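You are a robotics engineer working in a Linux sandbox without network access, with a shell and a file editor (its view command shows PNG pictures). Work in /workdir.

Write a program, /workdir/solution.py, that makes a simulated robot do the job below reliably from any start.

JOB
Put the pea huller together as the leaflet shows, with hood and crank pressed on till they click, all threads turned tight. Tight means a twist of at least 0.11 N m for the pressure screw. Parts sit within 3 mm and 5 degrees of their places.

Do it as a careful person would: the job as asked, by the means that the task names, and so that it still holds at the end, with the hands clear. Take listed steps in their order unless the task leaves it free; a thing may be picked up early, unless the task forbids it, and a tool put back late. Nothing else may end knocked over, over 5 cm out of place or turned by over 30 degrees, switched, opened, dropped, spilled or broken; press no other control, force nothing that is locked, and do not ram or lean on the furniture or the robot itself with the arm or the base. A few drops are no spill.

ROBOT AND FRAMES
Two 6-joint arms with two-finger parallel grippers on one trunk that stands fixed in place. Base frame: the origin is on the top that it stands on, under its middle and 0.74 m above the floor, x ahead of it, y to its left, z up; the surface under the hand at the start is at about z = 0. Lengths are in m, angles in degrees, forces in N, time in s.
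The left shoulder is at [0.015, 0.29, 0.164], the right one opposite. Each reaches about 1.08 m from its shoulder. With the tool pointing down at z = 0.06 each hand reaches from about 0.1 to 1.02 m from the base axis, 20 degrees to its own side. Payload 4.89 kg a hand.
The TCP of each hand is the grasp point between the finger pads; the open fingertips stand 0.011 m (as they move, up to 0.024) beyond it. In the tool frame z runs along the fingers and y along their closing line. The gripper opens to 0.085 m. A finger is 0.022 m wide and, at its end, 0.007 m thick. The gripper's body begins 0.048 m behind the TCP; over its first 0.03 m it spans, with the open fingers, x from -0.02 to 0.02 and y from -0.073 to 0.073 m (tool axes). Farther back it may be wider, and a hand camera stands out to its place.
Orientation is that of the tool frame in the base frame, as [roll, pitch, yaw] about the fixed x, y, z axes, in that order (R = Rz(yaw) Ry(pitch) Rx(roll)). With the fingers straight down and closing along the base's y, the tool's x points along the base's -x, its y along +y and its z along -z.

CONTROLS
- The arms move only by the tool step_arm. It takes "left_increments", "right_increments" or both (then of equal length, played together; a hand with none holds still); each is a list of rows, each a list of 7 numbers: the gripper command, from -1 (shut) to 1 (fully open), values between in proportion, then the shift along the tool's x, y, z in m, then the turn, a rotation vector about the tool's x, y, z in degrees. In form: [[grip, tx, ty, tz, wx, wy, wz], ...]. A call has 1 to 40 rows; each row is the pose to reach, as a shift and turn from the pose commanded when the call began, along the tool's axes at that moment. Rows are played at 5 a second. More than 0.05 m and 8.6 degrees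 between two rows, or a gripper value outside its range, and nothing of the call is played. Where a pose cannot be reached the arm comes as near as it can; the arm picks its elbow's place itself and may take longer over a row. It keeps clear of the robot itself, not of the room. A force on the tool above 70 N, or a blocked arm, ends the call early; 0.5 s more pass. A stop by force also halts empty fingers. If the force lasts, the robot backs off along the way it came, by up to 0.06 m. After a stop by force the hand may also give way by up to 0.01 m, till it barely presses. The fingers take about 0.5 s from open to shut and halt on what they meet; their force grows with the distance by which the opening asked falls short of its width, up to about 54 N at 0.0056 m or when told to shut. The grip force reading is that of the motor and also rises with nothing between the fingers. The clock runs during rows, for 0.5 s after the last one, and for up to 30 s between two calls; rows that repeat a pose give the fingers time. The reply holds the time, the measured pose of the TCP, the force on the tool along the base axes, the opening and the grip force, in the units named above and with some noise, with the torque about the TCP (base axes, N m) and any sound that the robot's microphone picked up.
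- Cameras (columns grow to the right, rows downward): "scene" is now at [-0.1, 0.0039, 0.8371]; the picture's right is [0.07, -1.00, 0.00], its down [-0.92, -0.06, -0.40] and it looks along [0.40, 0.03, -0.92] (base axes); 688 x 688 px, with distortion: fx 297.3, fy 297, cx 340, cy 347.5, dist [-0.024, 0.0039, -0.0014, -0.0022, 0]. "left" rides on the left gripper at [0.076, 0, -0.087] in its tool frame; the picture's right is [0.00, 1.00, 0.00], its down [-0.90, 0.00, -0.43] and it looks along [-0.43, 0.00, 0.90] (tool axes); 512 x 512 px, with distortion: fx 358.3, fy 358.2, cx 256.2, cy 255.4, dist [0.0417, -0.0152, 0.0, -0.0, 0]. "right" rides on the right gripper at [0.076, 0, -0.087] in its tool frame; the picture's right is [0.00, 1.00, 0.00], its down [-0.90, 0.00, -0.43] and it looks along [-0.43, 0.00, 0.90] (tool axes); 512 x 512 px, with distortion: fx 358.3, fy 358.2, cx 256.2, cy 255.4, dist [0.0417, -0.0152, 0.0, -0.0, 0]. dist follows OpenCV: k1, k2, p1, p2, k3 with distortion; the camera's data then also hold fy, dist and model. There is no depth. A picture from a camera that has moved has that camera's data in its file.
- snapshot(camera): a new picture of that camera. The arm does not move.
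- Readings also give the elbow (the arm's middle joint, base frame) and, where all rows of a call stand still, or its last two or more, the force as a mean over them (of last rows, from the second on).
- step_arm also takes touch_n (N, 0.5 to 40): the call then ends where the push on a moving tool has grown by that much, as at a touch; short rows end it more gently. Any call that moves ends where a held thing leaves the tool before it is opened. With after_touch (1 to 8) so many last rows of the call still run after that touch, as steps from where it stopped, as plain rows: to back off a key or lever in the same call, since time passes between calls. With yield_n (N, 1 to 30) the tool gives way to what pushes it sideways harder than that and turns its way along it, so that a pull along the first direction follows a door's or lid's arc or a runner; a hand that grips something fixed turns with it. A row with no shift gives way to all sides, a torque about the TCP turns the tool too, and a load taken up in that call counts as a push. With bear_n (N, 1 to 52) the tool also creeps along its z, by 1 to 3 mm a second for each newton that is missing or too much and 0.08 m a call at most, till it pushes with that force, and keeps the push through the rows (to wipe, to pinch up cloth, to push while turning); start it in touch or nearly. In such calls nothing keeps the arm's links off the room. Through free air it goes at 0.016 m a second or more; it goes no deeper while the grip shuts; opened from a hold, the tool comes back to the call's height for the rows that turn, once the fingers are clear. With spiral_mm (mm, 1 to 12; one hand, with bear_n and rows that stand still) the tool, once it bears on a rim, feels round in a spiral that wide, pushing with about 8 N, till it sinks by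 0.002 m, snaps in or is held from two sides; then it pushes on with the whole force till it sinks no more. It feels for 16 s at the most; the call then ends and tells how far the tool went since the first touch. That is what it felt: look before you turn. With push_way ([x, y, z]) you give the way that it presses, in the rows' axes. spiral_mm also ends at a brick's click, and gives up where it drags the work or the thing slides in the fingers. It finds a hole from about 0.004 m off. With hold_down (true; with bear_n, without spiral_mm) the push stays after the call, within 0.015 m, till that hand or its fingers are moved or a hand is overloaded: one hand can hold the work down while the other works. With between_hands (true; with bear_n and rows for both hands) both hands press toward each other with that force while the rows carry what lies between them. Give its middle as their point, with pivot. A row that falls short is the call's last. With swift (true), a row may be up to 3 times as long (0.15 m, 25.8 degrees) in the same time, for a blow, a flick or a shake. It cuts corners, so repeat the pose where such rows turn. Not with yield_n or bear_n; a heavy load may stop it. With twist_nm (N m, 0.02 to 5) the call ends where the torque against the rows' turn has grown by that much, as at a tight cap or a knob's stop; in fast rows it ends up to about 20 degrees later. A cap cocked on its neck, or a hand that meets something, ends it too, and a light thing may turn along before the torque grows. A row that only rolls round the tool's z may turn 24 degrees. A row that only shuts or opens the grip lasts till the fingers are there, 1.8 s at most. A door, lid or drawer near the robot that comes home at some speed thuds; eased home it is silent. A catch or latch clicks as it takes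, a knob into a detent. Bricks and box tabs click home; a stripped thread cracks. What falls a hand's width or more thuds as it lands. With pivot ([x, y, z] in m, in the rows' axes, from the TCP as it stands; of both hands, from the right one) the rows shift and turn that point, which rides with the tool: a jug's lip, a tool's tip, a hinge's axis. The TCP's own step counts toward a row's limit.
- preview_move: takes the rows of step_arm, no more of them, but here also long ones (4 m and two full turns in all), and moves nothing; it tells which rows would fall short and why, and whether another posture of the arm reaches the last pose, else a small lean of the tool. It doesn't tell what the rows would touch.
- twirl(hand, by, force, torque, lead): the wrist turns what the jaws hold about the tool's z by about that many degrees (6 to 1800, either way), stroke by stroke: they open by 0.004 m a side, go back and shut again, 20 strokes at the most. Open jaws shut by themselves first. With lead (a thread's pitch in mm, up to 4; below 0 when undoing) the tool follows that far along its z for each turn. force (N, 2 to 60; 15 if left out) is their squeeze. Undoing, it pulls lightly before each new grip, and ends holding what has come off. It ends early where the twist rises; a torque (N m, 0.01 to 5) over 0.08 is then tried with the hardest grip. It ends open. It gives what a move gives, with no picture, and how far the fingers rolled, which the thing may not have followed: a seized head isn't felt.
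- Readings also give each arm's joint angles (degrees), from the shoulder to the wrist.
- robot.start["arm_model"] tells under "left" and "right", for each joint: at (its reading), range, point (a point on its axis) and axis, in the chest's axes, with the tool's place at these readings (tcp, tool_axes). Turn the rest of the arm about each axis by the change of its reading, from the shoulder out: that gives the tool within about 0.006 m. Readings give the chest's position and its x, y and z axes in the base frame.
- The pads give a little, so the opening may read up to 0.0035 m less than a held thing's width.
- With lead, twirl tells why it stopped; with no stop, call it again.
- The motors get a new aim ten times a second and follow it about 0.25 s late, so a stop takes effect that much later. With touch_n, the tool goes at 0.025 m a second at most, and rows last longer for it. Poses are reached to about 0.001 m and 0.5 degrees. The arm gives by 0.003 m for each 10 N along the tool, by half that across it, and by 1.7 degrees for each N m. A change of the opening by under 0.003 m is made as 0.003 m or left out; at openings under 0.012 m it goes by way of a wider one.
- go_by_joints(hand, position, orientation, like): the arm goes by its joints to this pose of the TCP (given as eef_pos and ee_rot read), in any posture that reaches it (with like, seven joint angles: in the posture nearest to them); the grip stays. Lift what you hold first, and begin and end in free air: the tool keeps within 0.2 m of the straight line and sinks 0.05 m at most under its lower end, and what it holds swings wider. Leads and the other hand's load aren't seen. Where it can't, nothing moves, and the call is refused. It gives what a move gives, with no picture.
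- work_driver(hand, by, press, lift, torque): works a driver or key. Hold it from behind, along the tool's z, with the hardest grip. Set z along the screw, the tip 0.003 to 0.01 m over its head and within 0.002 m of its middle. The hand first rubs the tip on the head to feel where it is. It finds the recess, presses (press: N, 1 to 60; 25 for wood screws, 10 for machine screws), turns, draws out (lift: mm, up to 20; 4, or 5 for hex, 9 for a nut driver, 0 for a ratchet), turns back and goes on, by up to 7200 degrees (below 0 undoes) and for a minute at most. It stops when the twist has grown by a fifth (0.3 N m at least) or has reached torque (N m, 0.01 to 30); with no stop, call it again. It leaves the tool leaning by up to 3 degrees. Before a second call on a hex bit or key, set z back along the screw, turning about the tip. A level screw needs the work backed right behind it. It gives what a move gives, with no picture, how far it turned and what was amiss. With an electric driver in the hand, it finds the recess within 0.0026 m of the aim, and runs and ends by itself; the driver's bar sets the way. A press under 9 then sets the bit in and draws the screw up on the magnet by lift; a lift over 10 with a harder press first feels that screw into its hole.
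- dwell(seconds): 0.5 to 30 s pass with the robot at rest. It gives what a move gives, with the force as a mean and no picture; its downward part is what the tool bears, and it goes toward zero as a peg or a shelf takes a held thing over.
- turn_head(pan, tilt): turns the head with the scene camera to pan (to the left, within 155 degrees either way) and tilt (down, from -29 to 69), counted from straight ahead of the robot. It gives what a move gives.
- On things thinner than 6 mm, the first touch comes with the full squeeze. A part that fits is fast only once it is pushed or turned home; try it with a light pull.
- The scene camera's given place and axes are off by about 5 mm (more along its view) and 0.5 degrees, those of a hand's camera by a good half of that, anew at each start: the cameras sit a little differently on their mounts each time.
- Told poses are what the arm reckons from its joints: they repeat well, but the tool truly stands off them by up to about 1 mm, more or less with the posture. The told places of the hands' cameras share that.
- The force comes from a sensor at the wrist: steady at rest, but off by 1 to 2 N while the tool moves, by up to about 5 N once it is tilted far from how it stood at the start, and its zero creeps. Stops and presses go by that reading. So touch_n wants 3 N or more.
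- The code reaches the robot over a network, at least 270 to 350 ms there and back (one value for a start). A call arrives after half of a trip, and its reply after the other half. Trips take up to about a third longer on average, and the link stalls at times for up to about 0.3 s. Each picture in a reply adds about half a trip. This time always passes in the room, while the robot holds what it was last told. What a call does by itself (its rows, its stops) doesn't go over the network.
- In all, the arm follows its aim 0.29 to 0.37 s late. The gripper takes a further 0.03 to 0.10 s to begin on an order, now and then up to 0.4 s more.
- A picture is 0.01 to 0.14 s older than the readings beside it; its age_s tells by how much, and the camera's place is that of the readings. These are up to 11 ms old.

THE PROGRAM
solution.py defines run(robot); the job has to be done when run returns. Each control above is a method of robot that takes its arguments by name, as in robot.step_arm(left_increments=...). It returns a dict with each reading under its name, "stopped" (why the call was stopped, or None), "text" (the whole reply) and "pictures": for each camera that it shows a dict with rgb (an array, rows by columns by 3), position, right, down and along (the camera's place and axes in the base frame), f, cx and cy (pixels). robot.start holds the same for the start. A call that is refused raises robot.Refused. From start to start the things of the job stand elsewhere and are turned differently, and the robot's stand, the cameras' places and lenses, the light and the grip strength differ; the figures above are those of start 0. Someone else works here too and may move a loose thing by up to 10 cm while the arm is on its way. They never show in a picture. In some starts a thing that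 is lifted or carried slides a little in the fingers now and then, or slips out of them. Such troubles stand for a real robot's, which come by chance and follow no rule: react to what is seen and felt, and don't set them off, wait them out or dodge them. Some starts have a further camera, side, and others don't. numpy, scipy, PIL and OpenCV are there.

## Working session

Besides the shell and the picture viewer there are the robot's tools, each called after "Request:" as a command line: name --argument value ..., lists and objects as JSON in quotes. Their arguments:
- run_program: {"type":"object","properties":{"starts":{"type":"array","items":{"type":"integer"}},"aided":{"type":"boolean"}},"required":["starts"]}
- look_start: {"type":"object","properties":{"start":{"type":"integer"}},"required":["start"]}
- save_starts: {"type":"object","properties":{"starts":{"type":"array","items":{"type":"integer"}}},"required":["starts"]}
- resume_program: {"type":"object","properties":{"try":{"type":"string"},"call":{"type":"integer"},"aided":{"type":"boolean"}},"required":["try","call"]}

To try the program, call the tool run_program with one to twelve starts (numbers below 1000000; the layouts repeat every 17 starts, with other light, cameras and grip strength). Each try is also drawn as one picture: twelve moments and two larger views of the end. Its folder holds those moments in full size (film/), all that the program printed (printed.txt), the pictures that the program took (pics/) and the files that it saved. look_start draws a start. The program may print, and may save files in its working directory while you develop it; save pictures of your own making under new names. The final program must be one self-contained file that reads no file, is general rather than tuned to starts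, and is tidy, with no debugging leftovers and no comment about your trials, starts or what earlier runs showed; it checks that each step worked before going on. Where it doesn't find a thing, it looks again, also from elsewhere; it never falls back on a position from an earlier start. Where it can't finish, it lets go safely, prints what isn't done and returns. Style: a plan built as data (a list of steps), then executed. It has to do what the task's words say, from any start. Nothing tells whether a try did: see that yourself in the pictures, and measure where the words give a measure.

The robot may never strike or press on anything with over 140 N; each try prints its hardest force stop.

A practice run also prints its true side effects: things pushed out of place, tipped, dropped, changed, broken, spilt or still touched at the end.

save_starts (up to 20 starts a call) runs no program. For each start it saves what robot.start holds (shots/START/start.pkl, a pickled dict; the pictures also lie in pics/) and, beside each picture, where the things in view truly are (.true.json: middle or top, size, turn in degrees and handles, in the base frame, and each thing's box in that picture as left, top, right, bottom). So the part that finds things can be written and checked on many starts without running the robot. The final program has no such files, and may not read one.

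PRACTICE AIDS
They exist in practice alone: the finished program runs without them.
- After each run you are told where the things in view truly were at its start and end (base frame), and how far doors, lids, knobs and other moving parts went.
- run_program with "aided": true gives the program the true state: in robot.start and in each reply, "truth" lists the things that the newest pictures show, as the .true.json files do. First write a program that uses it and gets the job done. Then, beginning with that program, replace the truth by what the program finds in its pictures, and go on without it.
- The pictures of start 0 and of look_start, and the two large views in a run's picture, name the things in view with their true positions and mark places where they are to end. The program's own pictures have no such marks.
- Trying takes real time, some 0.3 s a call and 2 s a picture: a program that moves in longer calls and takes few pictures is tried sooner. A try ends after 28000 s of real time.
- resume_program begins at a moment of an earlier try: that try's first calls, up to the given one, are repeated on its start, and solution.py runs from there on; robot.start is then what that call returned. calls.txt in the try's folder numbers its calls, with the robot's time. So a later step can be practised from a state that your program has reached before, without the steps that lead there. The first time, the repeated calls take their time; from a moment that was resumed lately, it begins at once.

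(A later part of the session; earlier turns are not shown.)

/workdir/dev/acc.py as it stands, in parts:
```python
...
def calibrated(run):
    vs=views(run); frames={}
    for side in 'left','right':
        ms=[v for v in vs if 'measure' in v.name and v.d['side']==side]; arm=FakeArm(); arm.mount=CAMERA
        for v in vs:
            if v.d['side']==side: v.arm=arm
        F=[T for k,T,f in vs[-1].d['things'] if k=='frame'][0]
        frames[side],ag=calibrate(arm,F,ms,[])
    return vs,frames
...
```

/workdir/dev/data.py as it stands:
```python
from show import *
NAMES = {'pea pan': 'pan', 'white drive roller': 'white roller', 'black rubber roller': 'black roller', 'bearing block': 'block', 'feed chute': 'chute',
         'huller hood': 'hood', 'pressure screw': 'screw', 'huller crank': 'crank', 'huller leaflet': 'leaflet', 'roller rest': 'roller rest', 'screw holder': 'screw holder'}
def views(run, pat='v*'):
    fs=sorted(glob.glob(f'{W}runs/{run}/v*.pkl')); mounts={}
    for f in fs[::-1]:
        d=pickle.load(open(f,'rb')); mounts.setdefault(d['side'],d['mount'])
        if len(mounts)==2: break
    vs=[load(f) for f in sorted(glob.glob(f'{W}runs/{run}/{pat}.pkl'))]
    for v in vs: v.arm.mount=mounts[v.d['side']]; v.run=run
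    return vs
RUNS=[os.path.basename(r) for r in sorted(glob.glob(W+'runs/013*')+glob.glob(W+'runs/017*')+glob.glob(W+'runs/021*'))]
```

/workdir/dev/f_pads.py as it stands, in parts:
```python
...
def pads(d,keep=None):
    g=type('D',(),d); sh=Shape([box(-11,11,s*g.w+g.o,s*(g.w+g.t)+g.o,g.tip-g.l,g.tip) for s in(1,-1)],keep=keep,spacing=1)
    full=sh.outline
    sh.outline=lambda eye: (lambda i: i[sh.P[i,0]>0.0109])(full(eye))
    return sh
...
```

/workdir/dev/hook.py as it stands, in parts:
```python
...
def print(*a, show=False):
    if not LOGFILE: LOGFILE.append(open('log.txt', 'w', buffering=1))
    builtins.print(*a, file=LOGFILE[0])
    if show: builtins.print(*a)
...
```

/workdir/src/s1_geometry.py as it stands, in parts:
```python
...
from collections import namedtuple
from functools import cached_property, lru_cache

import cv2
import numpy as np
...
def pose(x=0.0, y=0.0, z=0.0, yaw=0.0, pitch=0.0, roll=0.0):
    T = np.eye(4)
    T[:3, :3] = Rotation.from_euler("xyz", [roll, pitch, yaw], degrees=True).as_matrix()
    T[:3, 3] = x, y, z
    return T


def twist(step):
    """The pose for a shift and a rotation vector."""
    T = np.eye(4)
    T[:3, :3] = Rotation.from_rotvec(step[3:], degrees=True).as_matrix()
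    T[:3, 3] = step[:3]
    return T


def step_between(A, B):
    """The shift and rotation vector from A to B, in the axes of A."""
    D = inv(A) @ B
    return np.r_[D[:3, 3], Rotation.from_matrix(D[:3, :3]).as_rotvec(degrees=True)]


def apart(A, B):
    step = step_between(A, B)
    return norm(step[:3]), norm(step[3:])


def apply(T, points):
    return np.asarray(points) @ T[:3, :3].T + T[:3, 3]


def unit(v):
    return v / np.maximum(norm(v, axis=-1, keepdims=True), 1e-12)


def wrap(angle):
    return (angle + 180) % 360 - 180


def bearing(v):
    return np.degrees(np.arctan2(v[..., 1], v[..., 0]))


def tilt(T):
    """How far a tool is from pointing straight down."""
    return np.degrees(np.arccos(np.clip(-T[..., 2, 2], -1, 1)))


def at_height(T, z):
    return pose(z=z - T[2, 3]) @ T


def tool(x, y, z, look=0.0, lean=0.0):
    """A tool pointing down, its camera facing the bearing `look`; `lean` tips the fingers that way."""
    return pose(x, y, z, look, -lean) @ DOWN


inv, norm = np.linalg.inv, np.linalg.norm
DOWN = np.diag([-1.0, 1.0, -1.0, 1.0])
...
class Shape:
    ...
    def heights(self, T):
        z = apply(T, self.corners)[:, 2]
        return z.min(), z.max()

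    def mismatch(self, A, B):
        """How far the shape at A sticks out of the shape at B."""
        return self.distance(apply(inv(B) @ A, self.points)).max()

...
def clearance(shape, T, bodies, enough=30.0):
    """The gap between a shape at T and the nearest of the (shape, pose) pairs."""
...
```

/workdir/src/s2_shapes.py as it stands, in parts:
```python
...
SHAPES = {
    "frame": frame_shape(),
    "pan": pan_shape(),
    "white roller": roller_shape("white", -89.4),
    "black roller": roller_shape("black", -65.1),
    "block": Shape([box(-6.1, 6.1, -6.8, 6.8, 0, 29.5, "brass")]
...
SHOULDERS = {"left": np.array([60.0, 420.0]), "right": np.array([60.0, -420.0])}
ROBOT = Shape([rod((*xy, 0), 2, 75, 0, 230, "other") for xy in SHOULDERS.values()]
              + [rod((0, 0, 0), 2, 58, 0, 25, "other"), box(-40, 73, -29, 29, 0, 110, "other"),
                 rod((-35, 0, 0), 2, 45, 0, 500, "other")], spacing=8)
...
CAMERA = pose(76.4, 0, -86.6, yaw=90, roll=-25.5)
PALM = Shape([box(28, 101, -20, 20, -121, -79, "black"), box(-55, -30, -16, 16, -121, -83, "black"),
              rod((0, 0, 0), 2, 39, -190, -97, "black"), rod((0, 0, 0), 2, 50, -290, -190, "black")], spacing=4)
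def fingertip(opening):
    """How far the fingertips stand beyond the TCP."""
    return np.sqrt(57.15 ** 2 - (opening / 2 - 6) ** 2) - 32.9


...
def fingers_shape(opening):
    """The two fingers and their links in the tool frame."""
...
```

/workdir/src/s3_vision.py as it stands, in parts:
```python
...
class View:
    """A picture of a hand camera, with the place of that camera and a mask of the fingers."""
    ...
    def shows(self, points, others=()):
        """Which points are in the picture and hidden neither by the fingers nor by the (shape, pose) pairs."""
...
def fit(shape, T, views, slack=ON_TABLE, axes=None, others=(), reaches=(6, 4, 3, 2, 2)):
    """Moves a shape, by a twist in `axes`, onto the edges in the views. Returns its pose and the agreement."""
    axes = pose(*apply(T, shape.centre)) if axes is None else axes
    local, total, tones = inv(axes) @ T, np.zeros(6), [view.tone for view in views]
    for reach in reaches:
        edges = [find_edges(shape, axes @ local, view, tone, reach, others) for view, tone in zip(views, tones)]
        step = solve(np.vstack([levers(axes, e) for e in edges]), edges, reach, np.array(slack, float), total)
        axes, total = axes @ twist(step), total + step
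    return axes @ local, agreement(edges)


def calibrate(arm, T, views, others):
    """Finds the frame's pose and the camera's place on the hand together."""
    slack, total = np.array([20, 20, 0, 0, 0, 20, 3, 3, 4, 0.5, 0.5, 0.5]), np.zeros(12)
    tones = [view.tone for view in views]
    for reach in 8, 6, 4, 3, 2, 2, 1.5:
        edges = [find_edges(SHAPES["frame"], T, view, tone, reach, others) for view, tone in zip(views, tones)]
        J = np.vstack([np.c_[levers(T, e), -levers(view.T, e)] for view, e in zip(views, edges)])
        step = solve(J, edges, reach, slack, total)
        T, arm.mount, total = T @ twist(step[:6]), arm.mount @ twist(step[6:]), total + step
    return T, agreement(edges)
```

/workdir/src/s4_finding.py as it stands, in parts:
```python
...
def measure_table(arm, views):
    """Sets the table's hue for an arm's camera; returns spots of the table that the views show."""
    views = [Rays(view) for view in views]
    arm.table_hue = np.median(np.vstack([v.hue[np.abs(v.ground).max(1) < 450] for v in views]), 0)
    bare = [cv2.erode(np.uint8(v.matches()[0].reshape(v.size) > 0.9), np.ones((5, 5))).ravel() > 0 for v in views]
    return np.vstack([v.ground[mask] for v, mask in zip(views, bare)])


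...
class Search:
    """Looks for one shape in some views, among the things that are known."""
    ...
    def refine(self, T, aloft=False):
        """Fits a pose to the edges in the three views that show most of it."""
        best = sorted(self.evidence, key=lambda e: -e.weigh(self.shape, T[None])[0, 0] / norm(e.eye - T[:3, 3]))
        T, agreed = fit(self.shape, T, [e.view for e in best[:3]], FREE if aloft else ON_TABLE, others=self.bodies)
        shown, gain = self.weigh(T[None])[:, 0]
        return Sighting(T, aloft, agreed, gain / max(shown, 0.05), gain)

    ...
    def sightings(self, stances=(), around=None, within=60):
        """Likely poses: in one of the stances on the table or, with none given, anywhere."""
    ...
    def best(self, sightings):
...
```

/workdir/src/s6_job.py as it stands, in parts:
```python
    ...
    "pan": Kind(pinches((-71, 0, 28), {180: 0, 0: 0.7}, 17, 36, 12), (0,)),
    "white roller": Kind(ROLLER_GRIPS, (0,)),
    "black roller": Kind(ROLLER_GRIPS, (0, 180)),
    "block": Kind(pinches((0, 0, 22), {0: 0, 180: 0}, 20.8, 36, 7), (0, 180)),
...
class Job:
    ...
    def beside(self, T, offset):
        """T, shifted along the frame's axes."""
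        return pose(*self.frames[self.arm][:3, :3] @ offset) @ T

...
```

```bash
cd /workdir; cp -r src tmp/src_old; cat > src/s5_arm.py <<'E'


# ---------------------------------------------------------------- the arms

class Trouble(Exception):
    """A move or a check that did not go as planned."""


def line(A, B, pace=40.0):
    step = step_between(A, B)
    count = int(max(norm(step[:3]) / pace, norm(step[3:]) / 7.5)) + 1
    return [A @ twist(step * k / count) for k in range(1, count + 1)]


class Arm:
    WRIST, OFFSET, WIDEST = 242, 134, 85

    def __init__(self, robot, side, sounds):
        self.robot, self.side, self.sounds = robot, side, sounds
        self.sign, self.shoulder = 1 if side == "left" else -1, SHOULDERS[side]
        self.parking = tool(-270, self.sign * 780, 380, self.sign * 140)
        self.mount, self.table_hue, self.frame = CAMERA, None, None
        self.read(robot.start)
        self.aim, self.asked_opening, self.load = self.T, self.opening, 0

    def call(self, control, **arguments):
        try:
            reply = getattr(self.robot, control)(**arguments)
        except self.robot.Refused as refusal:
            raise Trouble(f"{control} was refused: {refusal}") from refusal
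        self.sounds += re.findall(r"snap|click|pop", " ".join(re.findall(r"heard:.*", reply["text"])))
        return reply

    def read(self, reply):
        side = self.side
        self.T = pose(*np.array(reply[side + "_eef_pos"]) * 1000, *reply[side + "_ee_rot"][::-1])
        self.opening = reply[side + "_gripper_width"] * 1000
        self.text, self.stopped = reply["text"], reply.get("stopped")

    # -------- moves

    def rows(self, path):
        rows, last = [], np.zeros(3)
        for T in path:
            step = step_between(self.aim, T)
            last = min(step[3:], step[3:] - 360 * unit(step[3:]), key=lambda turn: norm(turn - last))
            rows.append([min(2 * self.asked_opening / self.WIDEST - 1, 1.0), *(step[:3] / 1000), *last])
        return {self.side + "_increments": np.array(rows).tolist()}

    def play(self, path, **options):
        """One call of step_arm; keeps track of the pose that is commanded and of what the fingers hold."""
        self.read(self.call("step_arm", **self.rows(path), **options))
        gap, turn = apart(path[-1], self.T)
        on_track = not (options or self.stopped) and gap < 1.5 and turn < 1
        self.aim = path[-1] @ twist(0.3 * step_between(path[-1], self.T)) if on_track else self.T
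        if self.opening < self.load - 4:
            self.load = 0
            raise Trouble("it slipped out of the fingers")

    def follow(self, path):
        """Moves through free air."""
        for first in range(0, len(path), 20):
            stretch = path[first:first + 20]
            self.play(line(self.aim, stretch[0])[:-1] + stretch)
            if self.stopped:
                raise Trouble(f"the {self.side} arm was stopped: {self.stopped}")

    def settle(self, T, within):
        for _ in range(2):
            if max(apart(self.T, T) * np.array([1, 1.5])) > within:
                self.follow(line(self.aim, T) + [T])
        if max(apart(self.T, T)) > 4:
            raise Trouble(f"the {self.side} arm fell short of a pose")

    def go(self, T, pace=40.0, within=1.5):
        self.follow(line(self.aim, T, pace) + [T])
        self.settle(T, within)

    def travel(self, T, height, within=1.5):
        self.follow(self.route(T, height))
        self.settle(T, within)

    def park(self):
        if apart(self.T, self.parking)[0] > 10:
            self.travel(self.parking, 330, within=4)

    def feel(self, T, force, pace=3.0):
        """Moves towards T till something resists twice at the same place. Returns the way left to T."""
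        last = None
        for _ in range(6):
            self.play(line(self.aim, T, pace)[:40], touch_n=force)
            if self.stopped and last is not None and apart(last, self.T)[0] < 0.8 or apart(self.T, T)[0] < 1:
                break
            last = self.T
        return apart(self.T, T)[0]

    def bear(self, way, force):
        """Pushes on the spot along a direction of the base frame."""
        self.play([self.aim] * 6, bear_n=force, push_way=(way @ self.aim[:3, :3]).tolist())

    def grip(self, opening):
        self.asked_opening, self.load = opening, 0
        self.play([self.aim] * 3)

    def grasp(self, width):
        self.grip(0)
        if abs(self.opening - width) > 3:
            raise Trouble(f"the fingers closed to {self.opening:.0f} mm instead of {width:.0f} mm")
        self.load = self.opening

    def let_go(self, opening):
        self.grip(opening)
        self.go(self.T @ pose(z=-45), pace=15, within=4)

    def twirl(self, torque, lead):
        """Turns a screw in; tells whether its twist rose to the torque."""
        self.read(self.call("twirl", hand=self.side, by=1440, force=15, torque=torque, lead=lead))
        self.aim, self.asked_opening, self.load = self.T, self.opening, 0
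        return "rose to the torque" in self.text

    def look(self):
        return View(self.call("snapshot", camera=self.side)["pictures"][self.side], self)

    # -------- what it can reach

    def posture(self, T):
        """For tool poses: the wrist's distance from the shoulder, the arm's heading and the wrist's roll."""
        wrist = T[..., :2, 3] - self.WRIST * T[..., :2, 2] - self.shoulder
        reach = norm(wrist, axis=-1)
        heading = bearing(wrist) + self.sign * np.degrees(np.arcsin(np.minimum(self.OFFSET / reach, 1)))
        look = bearing(np.stack([T[..., 1, 1] - T[..., 0, 0], -T[..., 0, 1] - T[..., 1, 0]], -1))
        return reach, heading, wrap(look - heading)

    def effort(self, T):
        """For tool poses: 0 where they are upright and easy, more near the arm's limits and infinite beyond."""
        reach, _, roll = self.posture(T)
        nearest = np.interp(T[..., 2, 3], (20, 120), (235, 190))
        strain = np.max([(300 - reach) / (300 - nearest), (reach - 750) / 110, (np.abs(roll) - 140) / 31], 0).clip(0)
        return np.where((strain > 1) | (tilt(T) > 66), np.inf, 2 * strain + tilt(T) / 15 + np.abs(roll) / 400)

    def route(self, T, height):
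        """Up, round the shoulder at a height that is free, and down to T."""
        ends = [at_height(end, max(end[2, 3], height)) for end in (self.aim, T)]
        states = []
        for end in ends:
            _, heading, roll = self.posture(end)
            spoke = end[:2, 3] - self.shoulder
            lean = step_between(tool(0, 0, 0, heading + roll), end)[3:]
            states.append(np.r_[norm(spoke), end[2, 3], bearing(spoke), heading + roll, lean])
        share = np.linspace(0, 1, 200)
        radius, z, angle, look, *lean = (states[0] + share[:, None] * (states[1] - states[0])).T
        ahead = np.maximum(np.interp(share, (0, 1), (self.aim[0, 3], T[0, 3])), 380) - self.shoulder[0]
        way = np.c_[np.cos(np.radians(angle)), np.sin(np.radians(angle))]
        places = np.c_[self.shoulder + way * np.minimum(radius, ahead / np.maximum(way[:, 0], 1e-3))[:, None], z]
        turns = np.c_[look, np.transpose(lean)]
        rows = np.max([norm(np.diff(places, axis=0), axis=1) / 40, norm(np.diff(turns, axis=0), axis=1) / 7,
                       np.abs(np.diff(angle)) / 7], axis=0)
        rows = np.r_[0, np.cumsum(rows + 1e-6)]
        marks = np.linspace(0, rows[-1], int(rows[-1]) + 2)[1:]
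        samples = np.transpose([np.interp(marks, rows, column) for column in np.c_[places, turns].T])
        across = [tool(*s[:4]) @ twist(np.r_[0, 0, 0, s[4:]]) for s in samples]
        return line(self.aim, ends[0]) + across + line(ends[1], T)

    def can_reach(self, poses, height):
        """Whether the arm can travel to the first of the poses and go on through the others."""
        path = self.route(poses[0], height)
        picks = np.unique(np.linspace(0, len(path) - 1, 24).round().astype(int))
        try:
            return "fall short" not in self.call("preview_move", **self.rows([path[k] for k in picks] + poses[1:]))["text"]
        except Trouble:
            return False
E
cat > src/s6_parts.py <<'E'


# ---------------------------------------------------------------- how the parts lie and how they are held

Grip = namedtuple("Grip", "T width cost")
Kind = namedtuple("Kind", "grips stances twins")
X, Y, Z = pose(yaw=90), pose(), pose(roll=90)


def pinch(point, axis, width, depth, cost=0.0):
    """Grips from all sides that close along an axis of a part, the fingertips `depth` beyond a point of it."""
    return [Grip(pose(*point) @ axis @ pose(pitch=angle) @ pose(yaw=yaw) @ pose(x, 0, z - fingertip(width)), width, cost + extra)
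            for angle in range(0, 360, 15) for yaw in (0, 180) for x, z, extra in ((0, depth, 0), (7, 3.5, 2), (-7, 3.5, 2))]


def lying(kind, pitch=0, roll=0, z=0):
    T = pose(pitch=pitch, roll=roll)
    return pose(z=z - SHAPES[kind].heights(T)[0]) @ T


def kind_of(kind, grips, stances, twins=(pose(),)):
    """Stances are pitch, roll and height, each with the number of regrips that it is away from upright."""
    return Kind(grips, [(lying(kind, *stance), regrips) for stance, regrips in stances.items()], np.array(twins))


HALF_TURN = pose(), pose(yaw=180)
ROLLS = [pose(pitch=angle) for angle in range(0, 360, 15)]
ROLLER_GRIPS = pinch((0, 0, 0), X, 30, 7.5) + pinch((0, 25, 0), X, 30, 7.5, 2) + pinch((0, -25, 0), X, 30, 7.5, 2)
ROLLER_STANCES = {(0, 0, 8): np.inf, (0, 0): 0}
KINDS = {kind: kind_of(kind, *traits) for kind, traits in {
    "pan": (pinch((-71, 0, 28), Y, 17.2, 12) + pinch((-71, 0, 28), Z, 8.9, 8, 1),
            {(0, 0): 0, (90, 0): 1, (0, 90): 2, (0, -90): 2, (0, 180): 2}),
    "white roller": (ROLLER_GRIPS, ROLLER_STANCES, ROLLS),
    "black roller": (ROLLER_GRIPS, ROLLER_STANCES, [roll @ turn for roll in ROLLS for turn in HALF_TURN]),
    "block": (pinch((0, 0, 22), Y, 20.8, 7) + pinch((0, 0, 14), Y, 20.8, 6, 1) + pinch((0, 0, 20), X, 22, 7, 1)
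              + pinch((0, 0, 14.7), Z, 29.5, 5, 2), {(0, 0): 0, (0, 90): 1, (90, 0): 1, (0, 180): 2}, HALF_TURN),
    "chute": (pinch((-24, 0, 30), Y, 12, 6.5) + pinch((-24, 0, 30), X, 64, 6, 2) + pinch((0, 57, 8), Y, 7.6, 6, 3)
              + pinch((0, -57, 8), Y, 7.6, 6, 3), {(0, 0): 0, (-90, 0): 1, (0, 180): 2}),
    "hood": (pinch((0, 0, 17), X, 56, 9) + pinch((0, 0, 11), X, 56, 7, 1) + pinch((0, 30, 13), X, 56, 7, 2)
             + pinch((20, 0, 13), Z, 26.1, 9, 2), {(0, 0): 0, (0, 90): 1, (90, 0): 2, (0, 180): 2}, HALF_TURN),
    "screw": (pinch((0, 0, 23), X, 25.4, 7.5) + pinch((0, 0, 7), X, 7.4, 5, 3),
              {(0, 0): 0, (62, 0): 1, (90, 0): 1, (180, 0): 2}, [pose(yaw=angle) for angle in range(0, 360, 20)]),
    "crank": (pinch((55, -50, 0), X, 20, 6) + pinch((55, -50, 0), Z, 20, 6) + pinch((30, -20, 0), Y, 7.6, 5, 3),
              {(0, 0): 0, (0, 180): 0}),
}.items()}
STOCK = ("leaflet", "hood", "pan", "black roller", "white roller", "roller rest", "chute", "crank", "screw holder",
         "block", "block", "screw", "screw")


def stances_of(kind):
    return [T for T, _ in KINDS[kind].stances] if kind in KINDS else [pose()]


def room(T, opening, bodies):
    """The gap between the hand at T and the nearest body; negative where it would touch the table."""
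    hand = fingers_shape(round(opening)), PALM
    if min(shape.heights(T)[0] for shape in hand) < 1.2:
        return -1
    return min(clearance(shape, T, bodies) for shape in hand)


@lru_cache(maxsize=None)
def straddles(kind, index, spread):
    """Whether the fingers, opened by `spread`, can come round a part and close on it without touching it elsewhere."""
    grip, part = KINDS[kind].grips[index], [(SHAPES[kind], np.eye(4))]
    return clearance(PALM, grip.T, part) > 3 and all(
        clearance(fingers_shape(round(grip.width + gap)), grip.T @ pose(z=z), part) > least
        for gap, z, least in ((3, 0, 0.3), (spread, 0, 1), (spread, -20, 1)))


class Thing:
    """Something on the table. One that does not lie in a stance is `aloft`, and keeps the views that showed it."""

    def __init__(self, kind, sighting, views=()):
        self.kind, self.shape, self.T, self.aloft = kind, SHAPES[kind], sighting.T, sighting.aloft
        self.views, self.step = list(views), None

    @property
    def centre(self):
        return apply(self.T, self.shape.centre)
E
rm src/s6_job.py; cat > src/s7_scene.py <<'E'


# ---------------------------------------------------------------- knowing where things are

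class Missing(Exception):
    """A thing that no view shows."""


# Places of the hand (x, y to its own side, z), with the bearing and the lean of its camera.
TOURS = ([(400, 520, 330, 0, -20), (400, 170, 330, 0, -20), (170, 170, 330, 0, -20)],
         [(330, 0, 300, 0, 0), (150, 200, 300, -90, -10), (330, 330, 300, 90, 0), (150, 700, 330, 0, -25),
          (-50, 200, 330, 0, -20)])
FRAME_VIEWS = (0, 0, 230), (-90, 20, 250), (90, 20, 250), (0, -10, 380)


def facing(T, distance, offset=0.25):
    """The tool at T, drawn back till its camera has the TCP's place in view from a distance."""
    return T @ CAMERA @ pose(0, offset * distance, -distance) @ inv(CAMERA)


class Scene:
    def __init__(self, robot):
        self.sounds, self.things = [], []
        self.arms = [Arm(robot, side, self.sounds) for side in ("right", "left")]
        self.arm, self.table = self.arms[0], None

    def bodies(self, *but):
        return [(thing.shape, thing.T) for thing in self.things if thing not in but]

    def obstacles(self, *but):
        return self.bodies(*but) + [(ROBOT, np.eye(4))]

    def free_height(self, hanging=25):
        """The height at which the TCP passes over the huller with something hanging below it."""
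        tops = [thing.shape.heights(thing.T)[1] for thing in self.things if thing.kind != "leaflet"]
        return max([140, *tops]) + 30 + hanging

    def use(self, arm):
        for other in self.arms:
            if other is not arm:
                other.park()
        self.arm = arm

    def visit(self, T):
        self.arm.asked_opening = self.arm.WIDEST
        self.arm.travel(T, self.free_height())
        return self.arm.look()

    def visit_all(self, poses):
        return [self.visit(T) for T in poses if self.arm.can_reach([T], self.free_height())]

    def tour(self, arm, places):
        self.use(arm)
        return self.visit_all([tool(x, arm.sign * y, z, arm.sign * look, lean) for x, y, z, look, lean in places])

    def search(self, kind, views, *but):
        return Search(SHAPES[kind], views, self.bodies(*but), self.table)

    def note(self, kind, views):
        """Adds a thing that stands upright in the views."""
        search = self.search(kind, views)
        found = search.best(search.sightings(stances_of(kind)[:1]))
        if found.convincing:
            self.things.append(Thing(kind, found))
        return found.convincing

    def survey(self):
        """Both arms look over the table and measure the frame; then all that shows is noted."""
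        views, spots = [], np.zeros((0, 2))
        for arm in self.arms:
            own = self.tour(arm, TOURS[0])
            spots = np.vstack([spots, measure_table(arm, own)])
            self.table = np.percentile(spots, (0.05, 99.95), axis=0) + [[-5], [5]]
            views += own
            if not (self.things or self.note("frame", views) or self.note("frame", self.tour(arm, TOURS[1]))):
                raise Missing("the frame was not found")
            views += self.measure_frame()
        for kind in STOCK:
            self.note(kind, views)

    def measure_frame(self):
        """Views of the frame from three sides tell where it stands for this arm, and how its camera sits."""
        arm, frame = self.arm, self.things[0]
        views = self.visit_all([facing(frame.T @ tool(-30, 0, 70, look, lean), distance)
                                for look, lean, distance in FRAME_VIEWS])
        arm.frame, agreed = calibrate(arm, frame.T, views)
        if len(views) < 2 or agreed < 0.5:
            raise Trouble("the frame could not be measured")
        frame.T = arm.frame
        return views

    def look_around(self, point, distance, count=3):
        """Views of a point from different sides, from the given distance or as near to it as there is room."""
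        views, bodies = [], self.obstacles()
        for arm in sorted(self.arms, key=lambda arm: abs(norm(point[:2] - arm.shoulder) - 450) + 200 * (arm is not self.arm)):
            for look in 0, 90, -90, 180, 45, -45, 135, -135:
                for T in [facing(tool(*point, look, -5) @ pose(*-CAMERA[:3, 3]), distance + extra, 0.1) for extra in (0, 60, 120)]:
                    if len(views) < count and np.isfinite(arm.effort(T)) and room(T, arm.WIDEST, bodies) > 20:
                        self.use(arm)
                        views += self.visit_all([T])
                        break
        return views

    def sight(self, kind, views, seats, around=None):
        """The best pose of a part in the views: in its seat, lying on the table or anywhere else."""
        search = self.search(kind, views)
        found = search.sightings(stances_of(kind), around) + search.sightings((), around)
        return search.best(found + [search.refine(self.arm.frame @ seat, aloft=True) for seat in seats])

    def seek(self, kind, seats, point=None):
        """Looks for a part round a point and then all over the table, and examines the likeliest spot closely."""
        rounds = [lambda: self.look_around(point, 340, 2)] if point is not None else []
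        rounds += [lambda places=places: sum((self.tour(arm, places) for arm in self.arms), []) for places in TOURS]
        for look in rounds:
            views, spot = look(), None
            for close in False, True, True:
                views = self.look_around(spot, 200) if close else views
                found = self.sight(kind, views, seats, spot) if views else None
                if found is None or found.colour < 0.2:
                    break
                if close and found.convincing:
                    self.things.append(Thing(kind, found, views))
                    return self.things[-1]
                spot = apply(found.T, SHAPES[kind].centre)
        raise Missing(f"the {kind} was not found")

    def confirm(self, part, view, leeway, rivals=False):
        """Measures a part anew; it has to lie as it was thought to, and no rival pose may suit the view better."""
        search = self.search(part.kind, [view], part)
        T = self.search(part.kind, [view, *part.views[:2]], part).refine(part.T, True).T if part.aloft else part.T
        found = search.refine(T)
        if not found.convincing or part.shape.mismatch(found.T, part.T) > leeway:
            raise Trouble("it does not lie where it was seen")
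        if rivals:
            rival = search.best([found._replace(agreement=found.agreement + 0.05),
                                 *search.sightings(stances_of(part.kind), part.centre, 30)])
            if part.shape.mismatch(rival.T, found.T) > 3:
                raise Trouble("it may lie another way round")
        part.T = T if part.aloft else found.T

    def sits(self, part, views):
        """Whether the views show a fitted part in its place."""
        seat = self.arm.frame @ part.step.settled
        T, agreed = fit(part.shape, seat, views, (3, 3, 0, 0, 0, 3), others=self.bodies(part))
        return agreed > 0.55 and part.shape.mismatch(T, seat) < 3
E
cat > src/s8_job.py <<'E'


# ---------------------------------------------------------------- handling the parts

Place = namedtuple("Place", "T way force short cost")
Choice = namedtuple("Choice", "grip spread place")

# How much wider than a part the fingers open, the least room round the hand, and the price of making do with that.
SQUEEZES = (18, 6, 0), (18, 1.5, 0.7), (9, 1, 2.5)
RELEASE = 11
NUDGES = (0, 0), (1.2, 0), (-1.2, 0), (0, 1.2), (0, -1.2), (0, 0)
PUSHES = 16, 24, 32, 40, 46, 52, 52
TORQUE, PITCH, CRANK_RADIUS = 0.2, 2.0, 55


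class Job(Scene):
    def shifted(self, T, offset):
        """T, shifted along the frame's axes."""
        return pose(*self.arm.frame[:3, :3] @ offset) @ T

    # -------- where a part can go

    def seats(self, part, step, arm):
        """The places of a part in the huller; only the nearest one if the part is almost there."""
        seats = [arm.frame @ seat @ twin for seat in step.seats for twin in KINDS[part.kind].twins]
        if self.at_seat(part, step):
            seats = [min(seats, key=lambda T: apart(T, part.T)[1])]
        way = step.way[-1:] if self.at_seat(part, step) else step.way
        return [Place(T, [self.shifted(T, offset) for offset in way], step.force, step.short, 0) for T in seats]

    def at_seat(self, part, step):
        seats = [self.arm.frame @ seat @ twin for seat in step.seats for twin in KINDS[part.kind].twins]
        return any(gap < 28 and turn < 25 for gap, turn in (apart(T, part.T) for T in seats))

    def spots(self, part, arm):
        """Free places on the table, the cheaper the nearer to upright they bring a part."""
        grid = np.mgrid[120:421:20, -420:421:20, 10:11].reshape(3, -1).T
        free = np.min([shape.distance(apply(inv(T), grid)) for shape, T in self.obstacles(part)], 0) - part.shape.radius
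        price = (60 - free).clip(0) / 20 + norm(grid - part.centre, axis=1) / 300 + np.abs(grid[:, 1]) / 300
        price[(free < 5) | (np.abs(norm(grid[:, :2] - arm.shoulder, axis=1) - 480) > 180)] = np.inf
        places = []
        for _ in range(3):
            k = np.argmin(price)
            for stance, regrips in KINDS[part.kind].stances:
                centred = pose(*-apply(stance, part.shape.centre)[:2]) @ stance
                for T in [pose(*grid[k, :2], 0, yaw) @ centred for yaw in range(0, 360, 30)]:
                    places.append(Place(T, [pose(z=25) @ T], 5, 8, price[k] + 15 * regrips))
            price[norm(grid - grid[k], axis=1) < 90] = np.inf
        return places

    def choose(self, part, places_for):
        """The easiest arm, grip and place that leave room for the hand and are within reach, or None."""
        kind, bodies = KINDS[part.kind], self.obstacles(part)
        places = {arm: places_for(arm) for arm in self.arms}
        starts, grips, options = part.T @ kind.twins, np.array([grip.T for grip in kind.grips]), []
        for arm in self.arms:
            picks = arm.effort(starts[:, None] @ grips) + 0.5 * (arm is not self.arm)
            puts = arm.effort(np.array([place.T for place in places[arm]])[:, None] @ grips)
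            puts += [[place.cost] for place in places[arm]]
            for g, grip in enumerate(kind.grips):
                for s, p in product(np.argsort(picks[:, g])[:9], np.argsort(puts[:, g])[:24]):
                    cost = picks[s, g] + puts[p, g] + grip.cost
                    options += [(cost + extra, arm, g, s, p, *rest) for *rest, extra in SQUEEZES if cost < np.inf]

        @lru_cache(maxsize=None)
        def pick_room(g, s, spread):
            T, width = starts[s] @ grips[g], kind.grips[g].width
            stages = (0, width), (0, width + spread), (-45, width + spread + 10), (-110, Arm.WIDEST)
            return least(room(T @ pose(z=z), min(opening, Arm.WIDEST), bodies) for z, opening in stages)

        @lru_cache(maxsize=None)
        def put_room(arm, g, p):
            place, width = places[arm][p], kind.grips[g].width
            stages = (0, width), (0, width + RELEASE), (-45, width + RELEASE)
            return least(room(place.T @ grips[g] @ pose(z=z), opening, bodies) for z, opening in stages)

        @lru_cache(maxsize=None)
        def can_pick(arm, g, s):
            return arm.can_reach([starts[s] @ grips[g] @ pose(z=z) for z in (-110, 0)], self.free_height())

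        @lru_cache(maxsize=None)
        def can_put(arm, g, p):
            return arm.can_reach([T @ grips[g] for T in (*places[arm][p].way, places[arm][p].T)], self.free_height(50))

        for _, arm, g, s, p, spread, margin in sorted(options, key=lambda option: option[0]):
            if pick_room(g, s, spread) > margin and put_room(arm, g, p) > 0.5 and straddles(part.kind, g, spread):
                self.use(arm)
                if can_pick(arm, g, s) and can_put(arm, g, p):
                    part.T = starts[s]
                    return Choice(kind.grips[g], spread, places[arm][p])
                if can_pick.cache_info().misses + can_put.cache_info().misses > 60:
                    break
        return None

    # -------- moving a part

    def pick(self, part, grip, spread):
        """Looks at the part twice on the way down and grips it. Returns its pose in the hand."""
        arm = self.arm
        self.confirm(part, self.visit(part.T @ grip.T @ pose(z=-110)), 10, rivals=not part.views)
        arm.asked_opening = grip.width + spread + 10
        arm.go(part.T @ grip.T @ pose(z=-45))
        self.confirm(part, arm.look(), 3)
        arm.asked_opening, T = grip.width + spread, part.T @ grip.T
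        arm.go(T @ pose(z=-38), within=0.8)
        if arm.feel(T, 8, pace=5) > 2:
            raise Trouble("the fingers met something on their way down")
        arm.grasp(grip.width)
        return twist(step_between(arm.T, T) * (1, 0, 1, 0, 1, 0)) @ inv(grip.T)

    def in_hand(self, part, held):
        """The part's pose in the hand, corrected if it has slid between the pads."""
        view = self.arm.look()
        T, agreed = fit(part.shape, view.hand @ held, [view], (4, 0, 6, 0, 5, 0), view.hand, reaches=(12, 8, 5, 3, 2, 2))
        slid = agreed > 0.6 and part.shape.mismatch(T, view.hand @ held) > 1.2
        return inv(view.hand) @ T if slid else held

    def carry(self, part, held, way):
        """Lifts the part, carries it over everything and goes along the way."""
        arm = self.arm
        if arm.feel(pose(z=25) @ arm.aim, 15, pace=8) > 10:
            raise Trouble("it is caught on something")
        hanging = max(T[2, 3] - part.shape.heights(T @ held)[0] for T in (arm.T, way[0] @ inv(held)))
        arm.travel(way[0] @ inv(held), self.free_height(max(hanging, 30)))
        for T in way[1:]:
            arm.go(T @ inv(held), pace=20)

    def lower(self, part, held, place):
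        """Moves the part into its place by touch, trying a little to each side if it sticks. Tells whether it went in."""
        arm, gate = self.arm, place.way[-1]
        inward = unit(place.T[:3, 3] - gate[:3, 3])
        for a, b in NUDGES:
            nudge = pose(a, b, 0) if abs(inward[2]) > 0.5 else pose(a, 0, b)
            if apart(arm.T @ held, gate)[0] < 8:
                held = self.in_hand(part, held)
                arm.go(nudge @ gate @ inv(held), pace=10, within=0.6)
            if arm.feel(pose(*3 * inward) @ nudge @ place.T @ inv(held), place.force) - 3 < place.short:
                part.T = arm.T @ held
                return True
            arm.go(nudge @ gate @ inv(held), pace=10, within=4)
        return False

    def move(self, part, choice, lift=True):
        """Brings a part to a place and keeps hold of it; one that will not go in is put back."""
        grip, spread, place = choice
        held = self.pick(part, grip, spread)
        start = part.T
        self.things.remove(part)
        if lift:
            self.carry(part, held, place.way)
        if not self.lower(part, held, place):
            if lift:
                back = place._replace(T=start, way=[pose(z=25) @ start], short=np.inf)
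                self.carry(part, held, back.way)
                self.lower(part, held, back)
            raise Trouble("it did not go into its place")
        self.things.append(part)
        part.aloft, part.views = False, []

    def bring(self, part, step):
        """Brings a part into the huller, by way of the table where no one grip does that."""
        for _ in range(4):
            near = self.at_seat(part, step)
            choice = self.choose(part, lambda arm: self.seats(part, step, arm)) if near or not part.aloft else None
            if choice:
                self.move(part, choice, lift=not near)
                return choice.grip
            choice = self.choose(part, lambda arm: self.spots(part, arm))
            if not choice:
                break
            self.move(part, choice)
            self.arm.let_go(choice.grip.width + RELEASE)
        raise Trouble("no grip reaches it")

    # -------- the ways to finish a step

    def approach(self, part, poses, opening):
        """Takes the easiest of some tool poses, given in the frame, and stops short of it with the fingers opened."""
        bodies = self.obstacles(part)
        options = [(arm.effort(arm.frame @ T) + (arm is not self.arm), arm, arm.frame @ T) for arm in self.arms for T in poses]
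        for effort, arm, T in sorted(options, key=lambda option: option[0]):
            if effort < np.inf and room(T, opening, bodies) > 1:
                self.use(arm)
                if arm.can_reach([T @ pose(z=-35), T], self.free_height()):
                    if apart(arm.T, T)[0] > 60 or apart(arm.T, T)[1] > 30:
                        arm.travel(T @ pose(z=-35), self.free_height())
                    arm.grip(opening)
                    arm.go(T @ pose(z=-30), within=0.8)
                    return T
        raise Trouble("no hand gets at it")

    def press(self, way):
        """Pushes harder and harder till the part is heard to click home."""
        way = self.arm.frame[:3, :3] @ way
        for force in PUSHES:
            if self.sounds[-1:] in (["snap"], ["click"]):
                break
            self.arm.bear(way, force)
        self.arm.bear(way, 2)
        if self.sounds[-1:] not in (["snap"], ["click"]):
            raise Trouble("it did not click")

    def set_down(self, part, step, grip):
        self.arm.let_go(grip.width + RELEASE)

    def snap_hood(self, part, step, grip):
        """Presses on the middle of the hood with the fingertips."""
        self.arm.let_go(grip.width + RELEASE)
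        top = part.shape.heights(step.settled)[1] + fingertip(0)
        T = self.approach(part, [tool(0, 0, top, look) for look in range(0, 360, 90)], 0)
        self.arm.feel(pose(z=-4) @ T, 5, pace=4)
        self.press((0, 0, -1))
        self.arm.go(pose(z=40) @ T, pace=10, within=4)

    def tighten(self, part, step, grip):
        """Turns a screw in by its knob, gripped straight from above, till it is tight."""
        knob = tool(*step.settled[:2, 3], part.T[2, 3] + 15.5 + fingertip(25.4))
        if tilt(self.arm.T) > 2 or apart(self.arm.T, self.arm.frame @ knob)[0] > 2.5:
            self.arm.let_go(grip.width + RELEASE)
            T = self.approach(part, [knob @ pose(yaw=yaw) for yaw in range(0, 360, 45)], 44)
            self.arm.feel(T, 8, pace=5)
            self.arm.grasp(25.4)
        tight = any(self.arm.twirl(TORQUE, PITCH) for _ in range(5))
        self.arm.let_go(44)
        if not tight:
            raise Trouble("it did not turn tight")

    def snap_crank(self, part, step, grip):
        """Pushes the crank home, then leads its handle round till it hangs down."""
        self.press((0, 1, 0))
        self.arm.let_go(grip.width + RELEASE)
        spoke = (inv(self.arm.frame) @ part.T)[:3, 0]
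        start = np.degrees(np.arctan2(-spoke[2], spoke[0]) + np.pi / 2) % 360 - 90
        angles = np.linspace(start, 90, int(abs(start - 90) / 5) + 2)
        handles = [apply(step.seats[0] @ pose(pitch=angle), (CRANK_RADIUS, -50, 0)) for angle in angles]
        T = self.approach(part, [tool(*handles[0], 90, lean) @ pose(z=6 - fingertip(20)) for lean in (15, 25, 35)], 36)
        arm, arc = self.arm, [self.shifted(T, handle - handles[0]) for handle in handles]
        arm.feel(T, 8, pace=5)
        arm.grasp(20)
        steep = int(np.sum(np.abs(angles - 90) >= 60))
        arm.follow(arc[:steep])
        arm.grip(23.5)
        arm.follow([self.shifted(T, (-1.7 * np.sign(90 - start), 0, 0)) for T in arc[steep:] + arc[-1:] * 2])
        arm.let_go(36)

    # -------- one step of the plan

    def attempt(self, part, step):
        grip = self.bring(part, step)
        step.finish(self, part, step, grip)
        part.step, part.T = step, self.arm.frame @ step.settled
        self.arm.asked_opening = self.arm.WIDEST
        self.arm.go(self.arm.aim @ pose(z=-60))
        if not (self.sits(part, [self.arm.look()]) or self.sits(part, self.look_around(part.centre, 220))):
            raise Trouble("it does not sit in its place")

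    def back_off(self):
        """Lets go and draws the hand up."""
        arm = self.arm
        arm.grip(min(arm.opening + RELEASE, arm.WIDEST))
        arm.play(line(arm.aim, arm.aim @ pose(z=-30), pace=10))
        arm.play(line(arm.aim, at_height(arm.aim, max(arm.aim[2, 3], self.free_height()))))

    def perform(self, step, point=None):
        """Fits one part. After any trouble the part is sought afresh, starting where it was last known to be."""
        self.sounds.clear()
        part = next((thing for thing in self.things if thing.kind == step.kind and not thing.step and point is None), None)
        for _ in range(8):
            try:
                part = part or self.seek(step.kind, step.seats, point)
                return self.attempt(part, step)
            except Trouble as trouble:
                print(f"The {step.kind}: {trouble}. Looking again.")
                point = part.centre if part in self.things else at_height(self.arm.T, 20)[:3, 3]
                self.back_off()
                self.things, part = [thing for thing in self.things if thing is not part], None
        raise Trouble(f"the {step.kind} could not be fitted")

    def review(self):
        """Looks the finished huller over, and fits again what has come out of its place."""
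        views = self.look_around(apply(self.arm.frame, (-50, -20, 70)), 330, 2)
        for part in [thing for thing in self.things if thing.step and thing.step.shows]:
            if not (self.sits(part, views) or self.sits(part, self.look_around(part.centre, 220))):
                self.things.remove(part)
                self.perform(part.step, part.centre)

    def stand_down(self):
        for move in self.back_off, *(arm.park for arm in sorted(self.arms, key=lambda arm: arm is not self.arm)):
            try:
                move()
            except Trouble as trouble:
                print(f"While clearing the hands: {trouble}.")


# ---------------------------------------------------------------- the plan

class Step:
    """A part, its seat in the frame, and the way there as offsets from the seat.

    It goes in with `force` and may stop `short` of the seat before `finish` takes over; then it lies as `settled`.
    `turns` are further angles about the rollers' axis at which it goes on; `shows` tells if it stays in sight.
    """

    def __init__(self, kind, seat, way, finish=Job.set_down, force=8, short=2.5, settled=None, turns=(), shows=True):
        self.kind, self.way, self.finish, self.force, self.short, self.shows = kind, way, finish, force, short, shows
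        self.seats = [seat @ pose(pitch=turn) for turn in (0, *turns)]
        self.settled = seat if settled is None else settled


PLAN = [
    Step("pan", pose(-67.7, 0, 8), [(-30, 0, 140), (-30, 0, 16), (0, 0, 14)], force=5),
    Step("white roller", pose(0, 0, 80), [(0, 0, 68)], shows=False),
    Step("black roller", pose(0, 0, 110), [(0, 0, 38)], shows=False),
    Step("block", pose(0, -57, 116), [(0, 0, 26)], shows=False),
    Step("block", pose(0, 57, 116), [(0, 0, 26)], shows=False),
    Step("chute", pose(-34, 0, 67.5), [(0, 0, 26)], settled=pose(-34, 0, 67.7, pitch=-3.2)),
    Step("hood", pose(0, 0, 128), [(0, 0, 26)], Job.snap_hood, short=3.5),
    Step("screw", pose(0, -57, 147), [(0, 0, 20)], Job.tighten, force=4, short=8),
    Step("screw", pose(0, 57, 147), [(0, 0, 20)], Job.tighten, force=4, short=8),
    Step("crank", pose(0, -71, 80), [(0, -26, 0)], Job.snap_crank, force=6, short=4,
         settled=pose(0, -71, 80, pitch=90), turns=range(15, 181, 15)),
]


def run(robot):
    job = Job(robot)
    try:
        job.survey()
        for step in PLAN:
            job.perform(step)
        job.review()
    except (Trouble, Missing) as trouble:
        done = [thing.step for thing in job.things]
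        print(f"Stopped: {trouble}. Not done: {', '.join(step.kind for step in PLAN if step not in done) or 'the last check'}.")
    job.stand_down()
E
python3 - <<'E'
s=open('/workdir/src/s1_geometry.py').read()
s=s.replace("from functools import cached_property, lru_cache\n","from functools import cached_property, lru_cache\nfrom itertools import product\n")
s=s.replace('''inv, norm = np''','''def least(gaps):
    """The smallest of some gaps; it takes no more of them once one is closed."""
    smallest = np.inf
    for gap in gaps:
        smallest = min(smallest, gap)
        if smallest <= 0:
            break
    return smallest


inv, norm = np''')
open('/workdir/src/s1_geometry.py','w').write(s)
s=open('/workdir/src/s3_vision.py').read()
s=s.replace("def calibrate(arm, T, views, others):","def calibrate(arm, T, views):").replace("view, tone, reach, others) for view, tone in zip(views, tones)]\n        J","view, tone, reach, ()) for view, tone in zip(views, tones)]\n        J")
open('/workdir/src/s3_vision.py','w').write(s)
E
sed -i 's/calibrate(arm,F,ms,\[\])/calibrate(arm,F,ms)/' dev/acc.py
```

```text
(no output)
```

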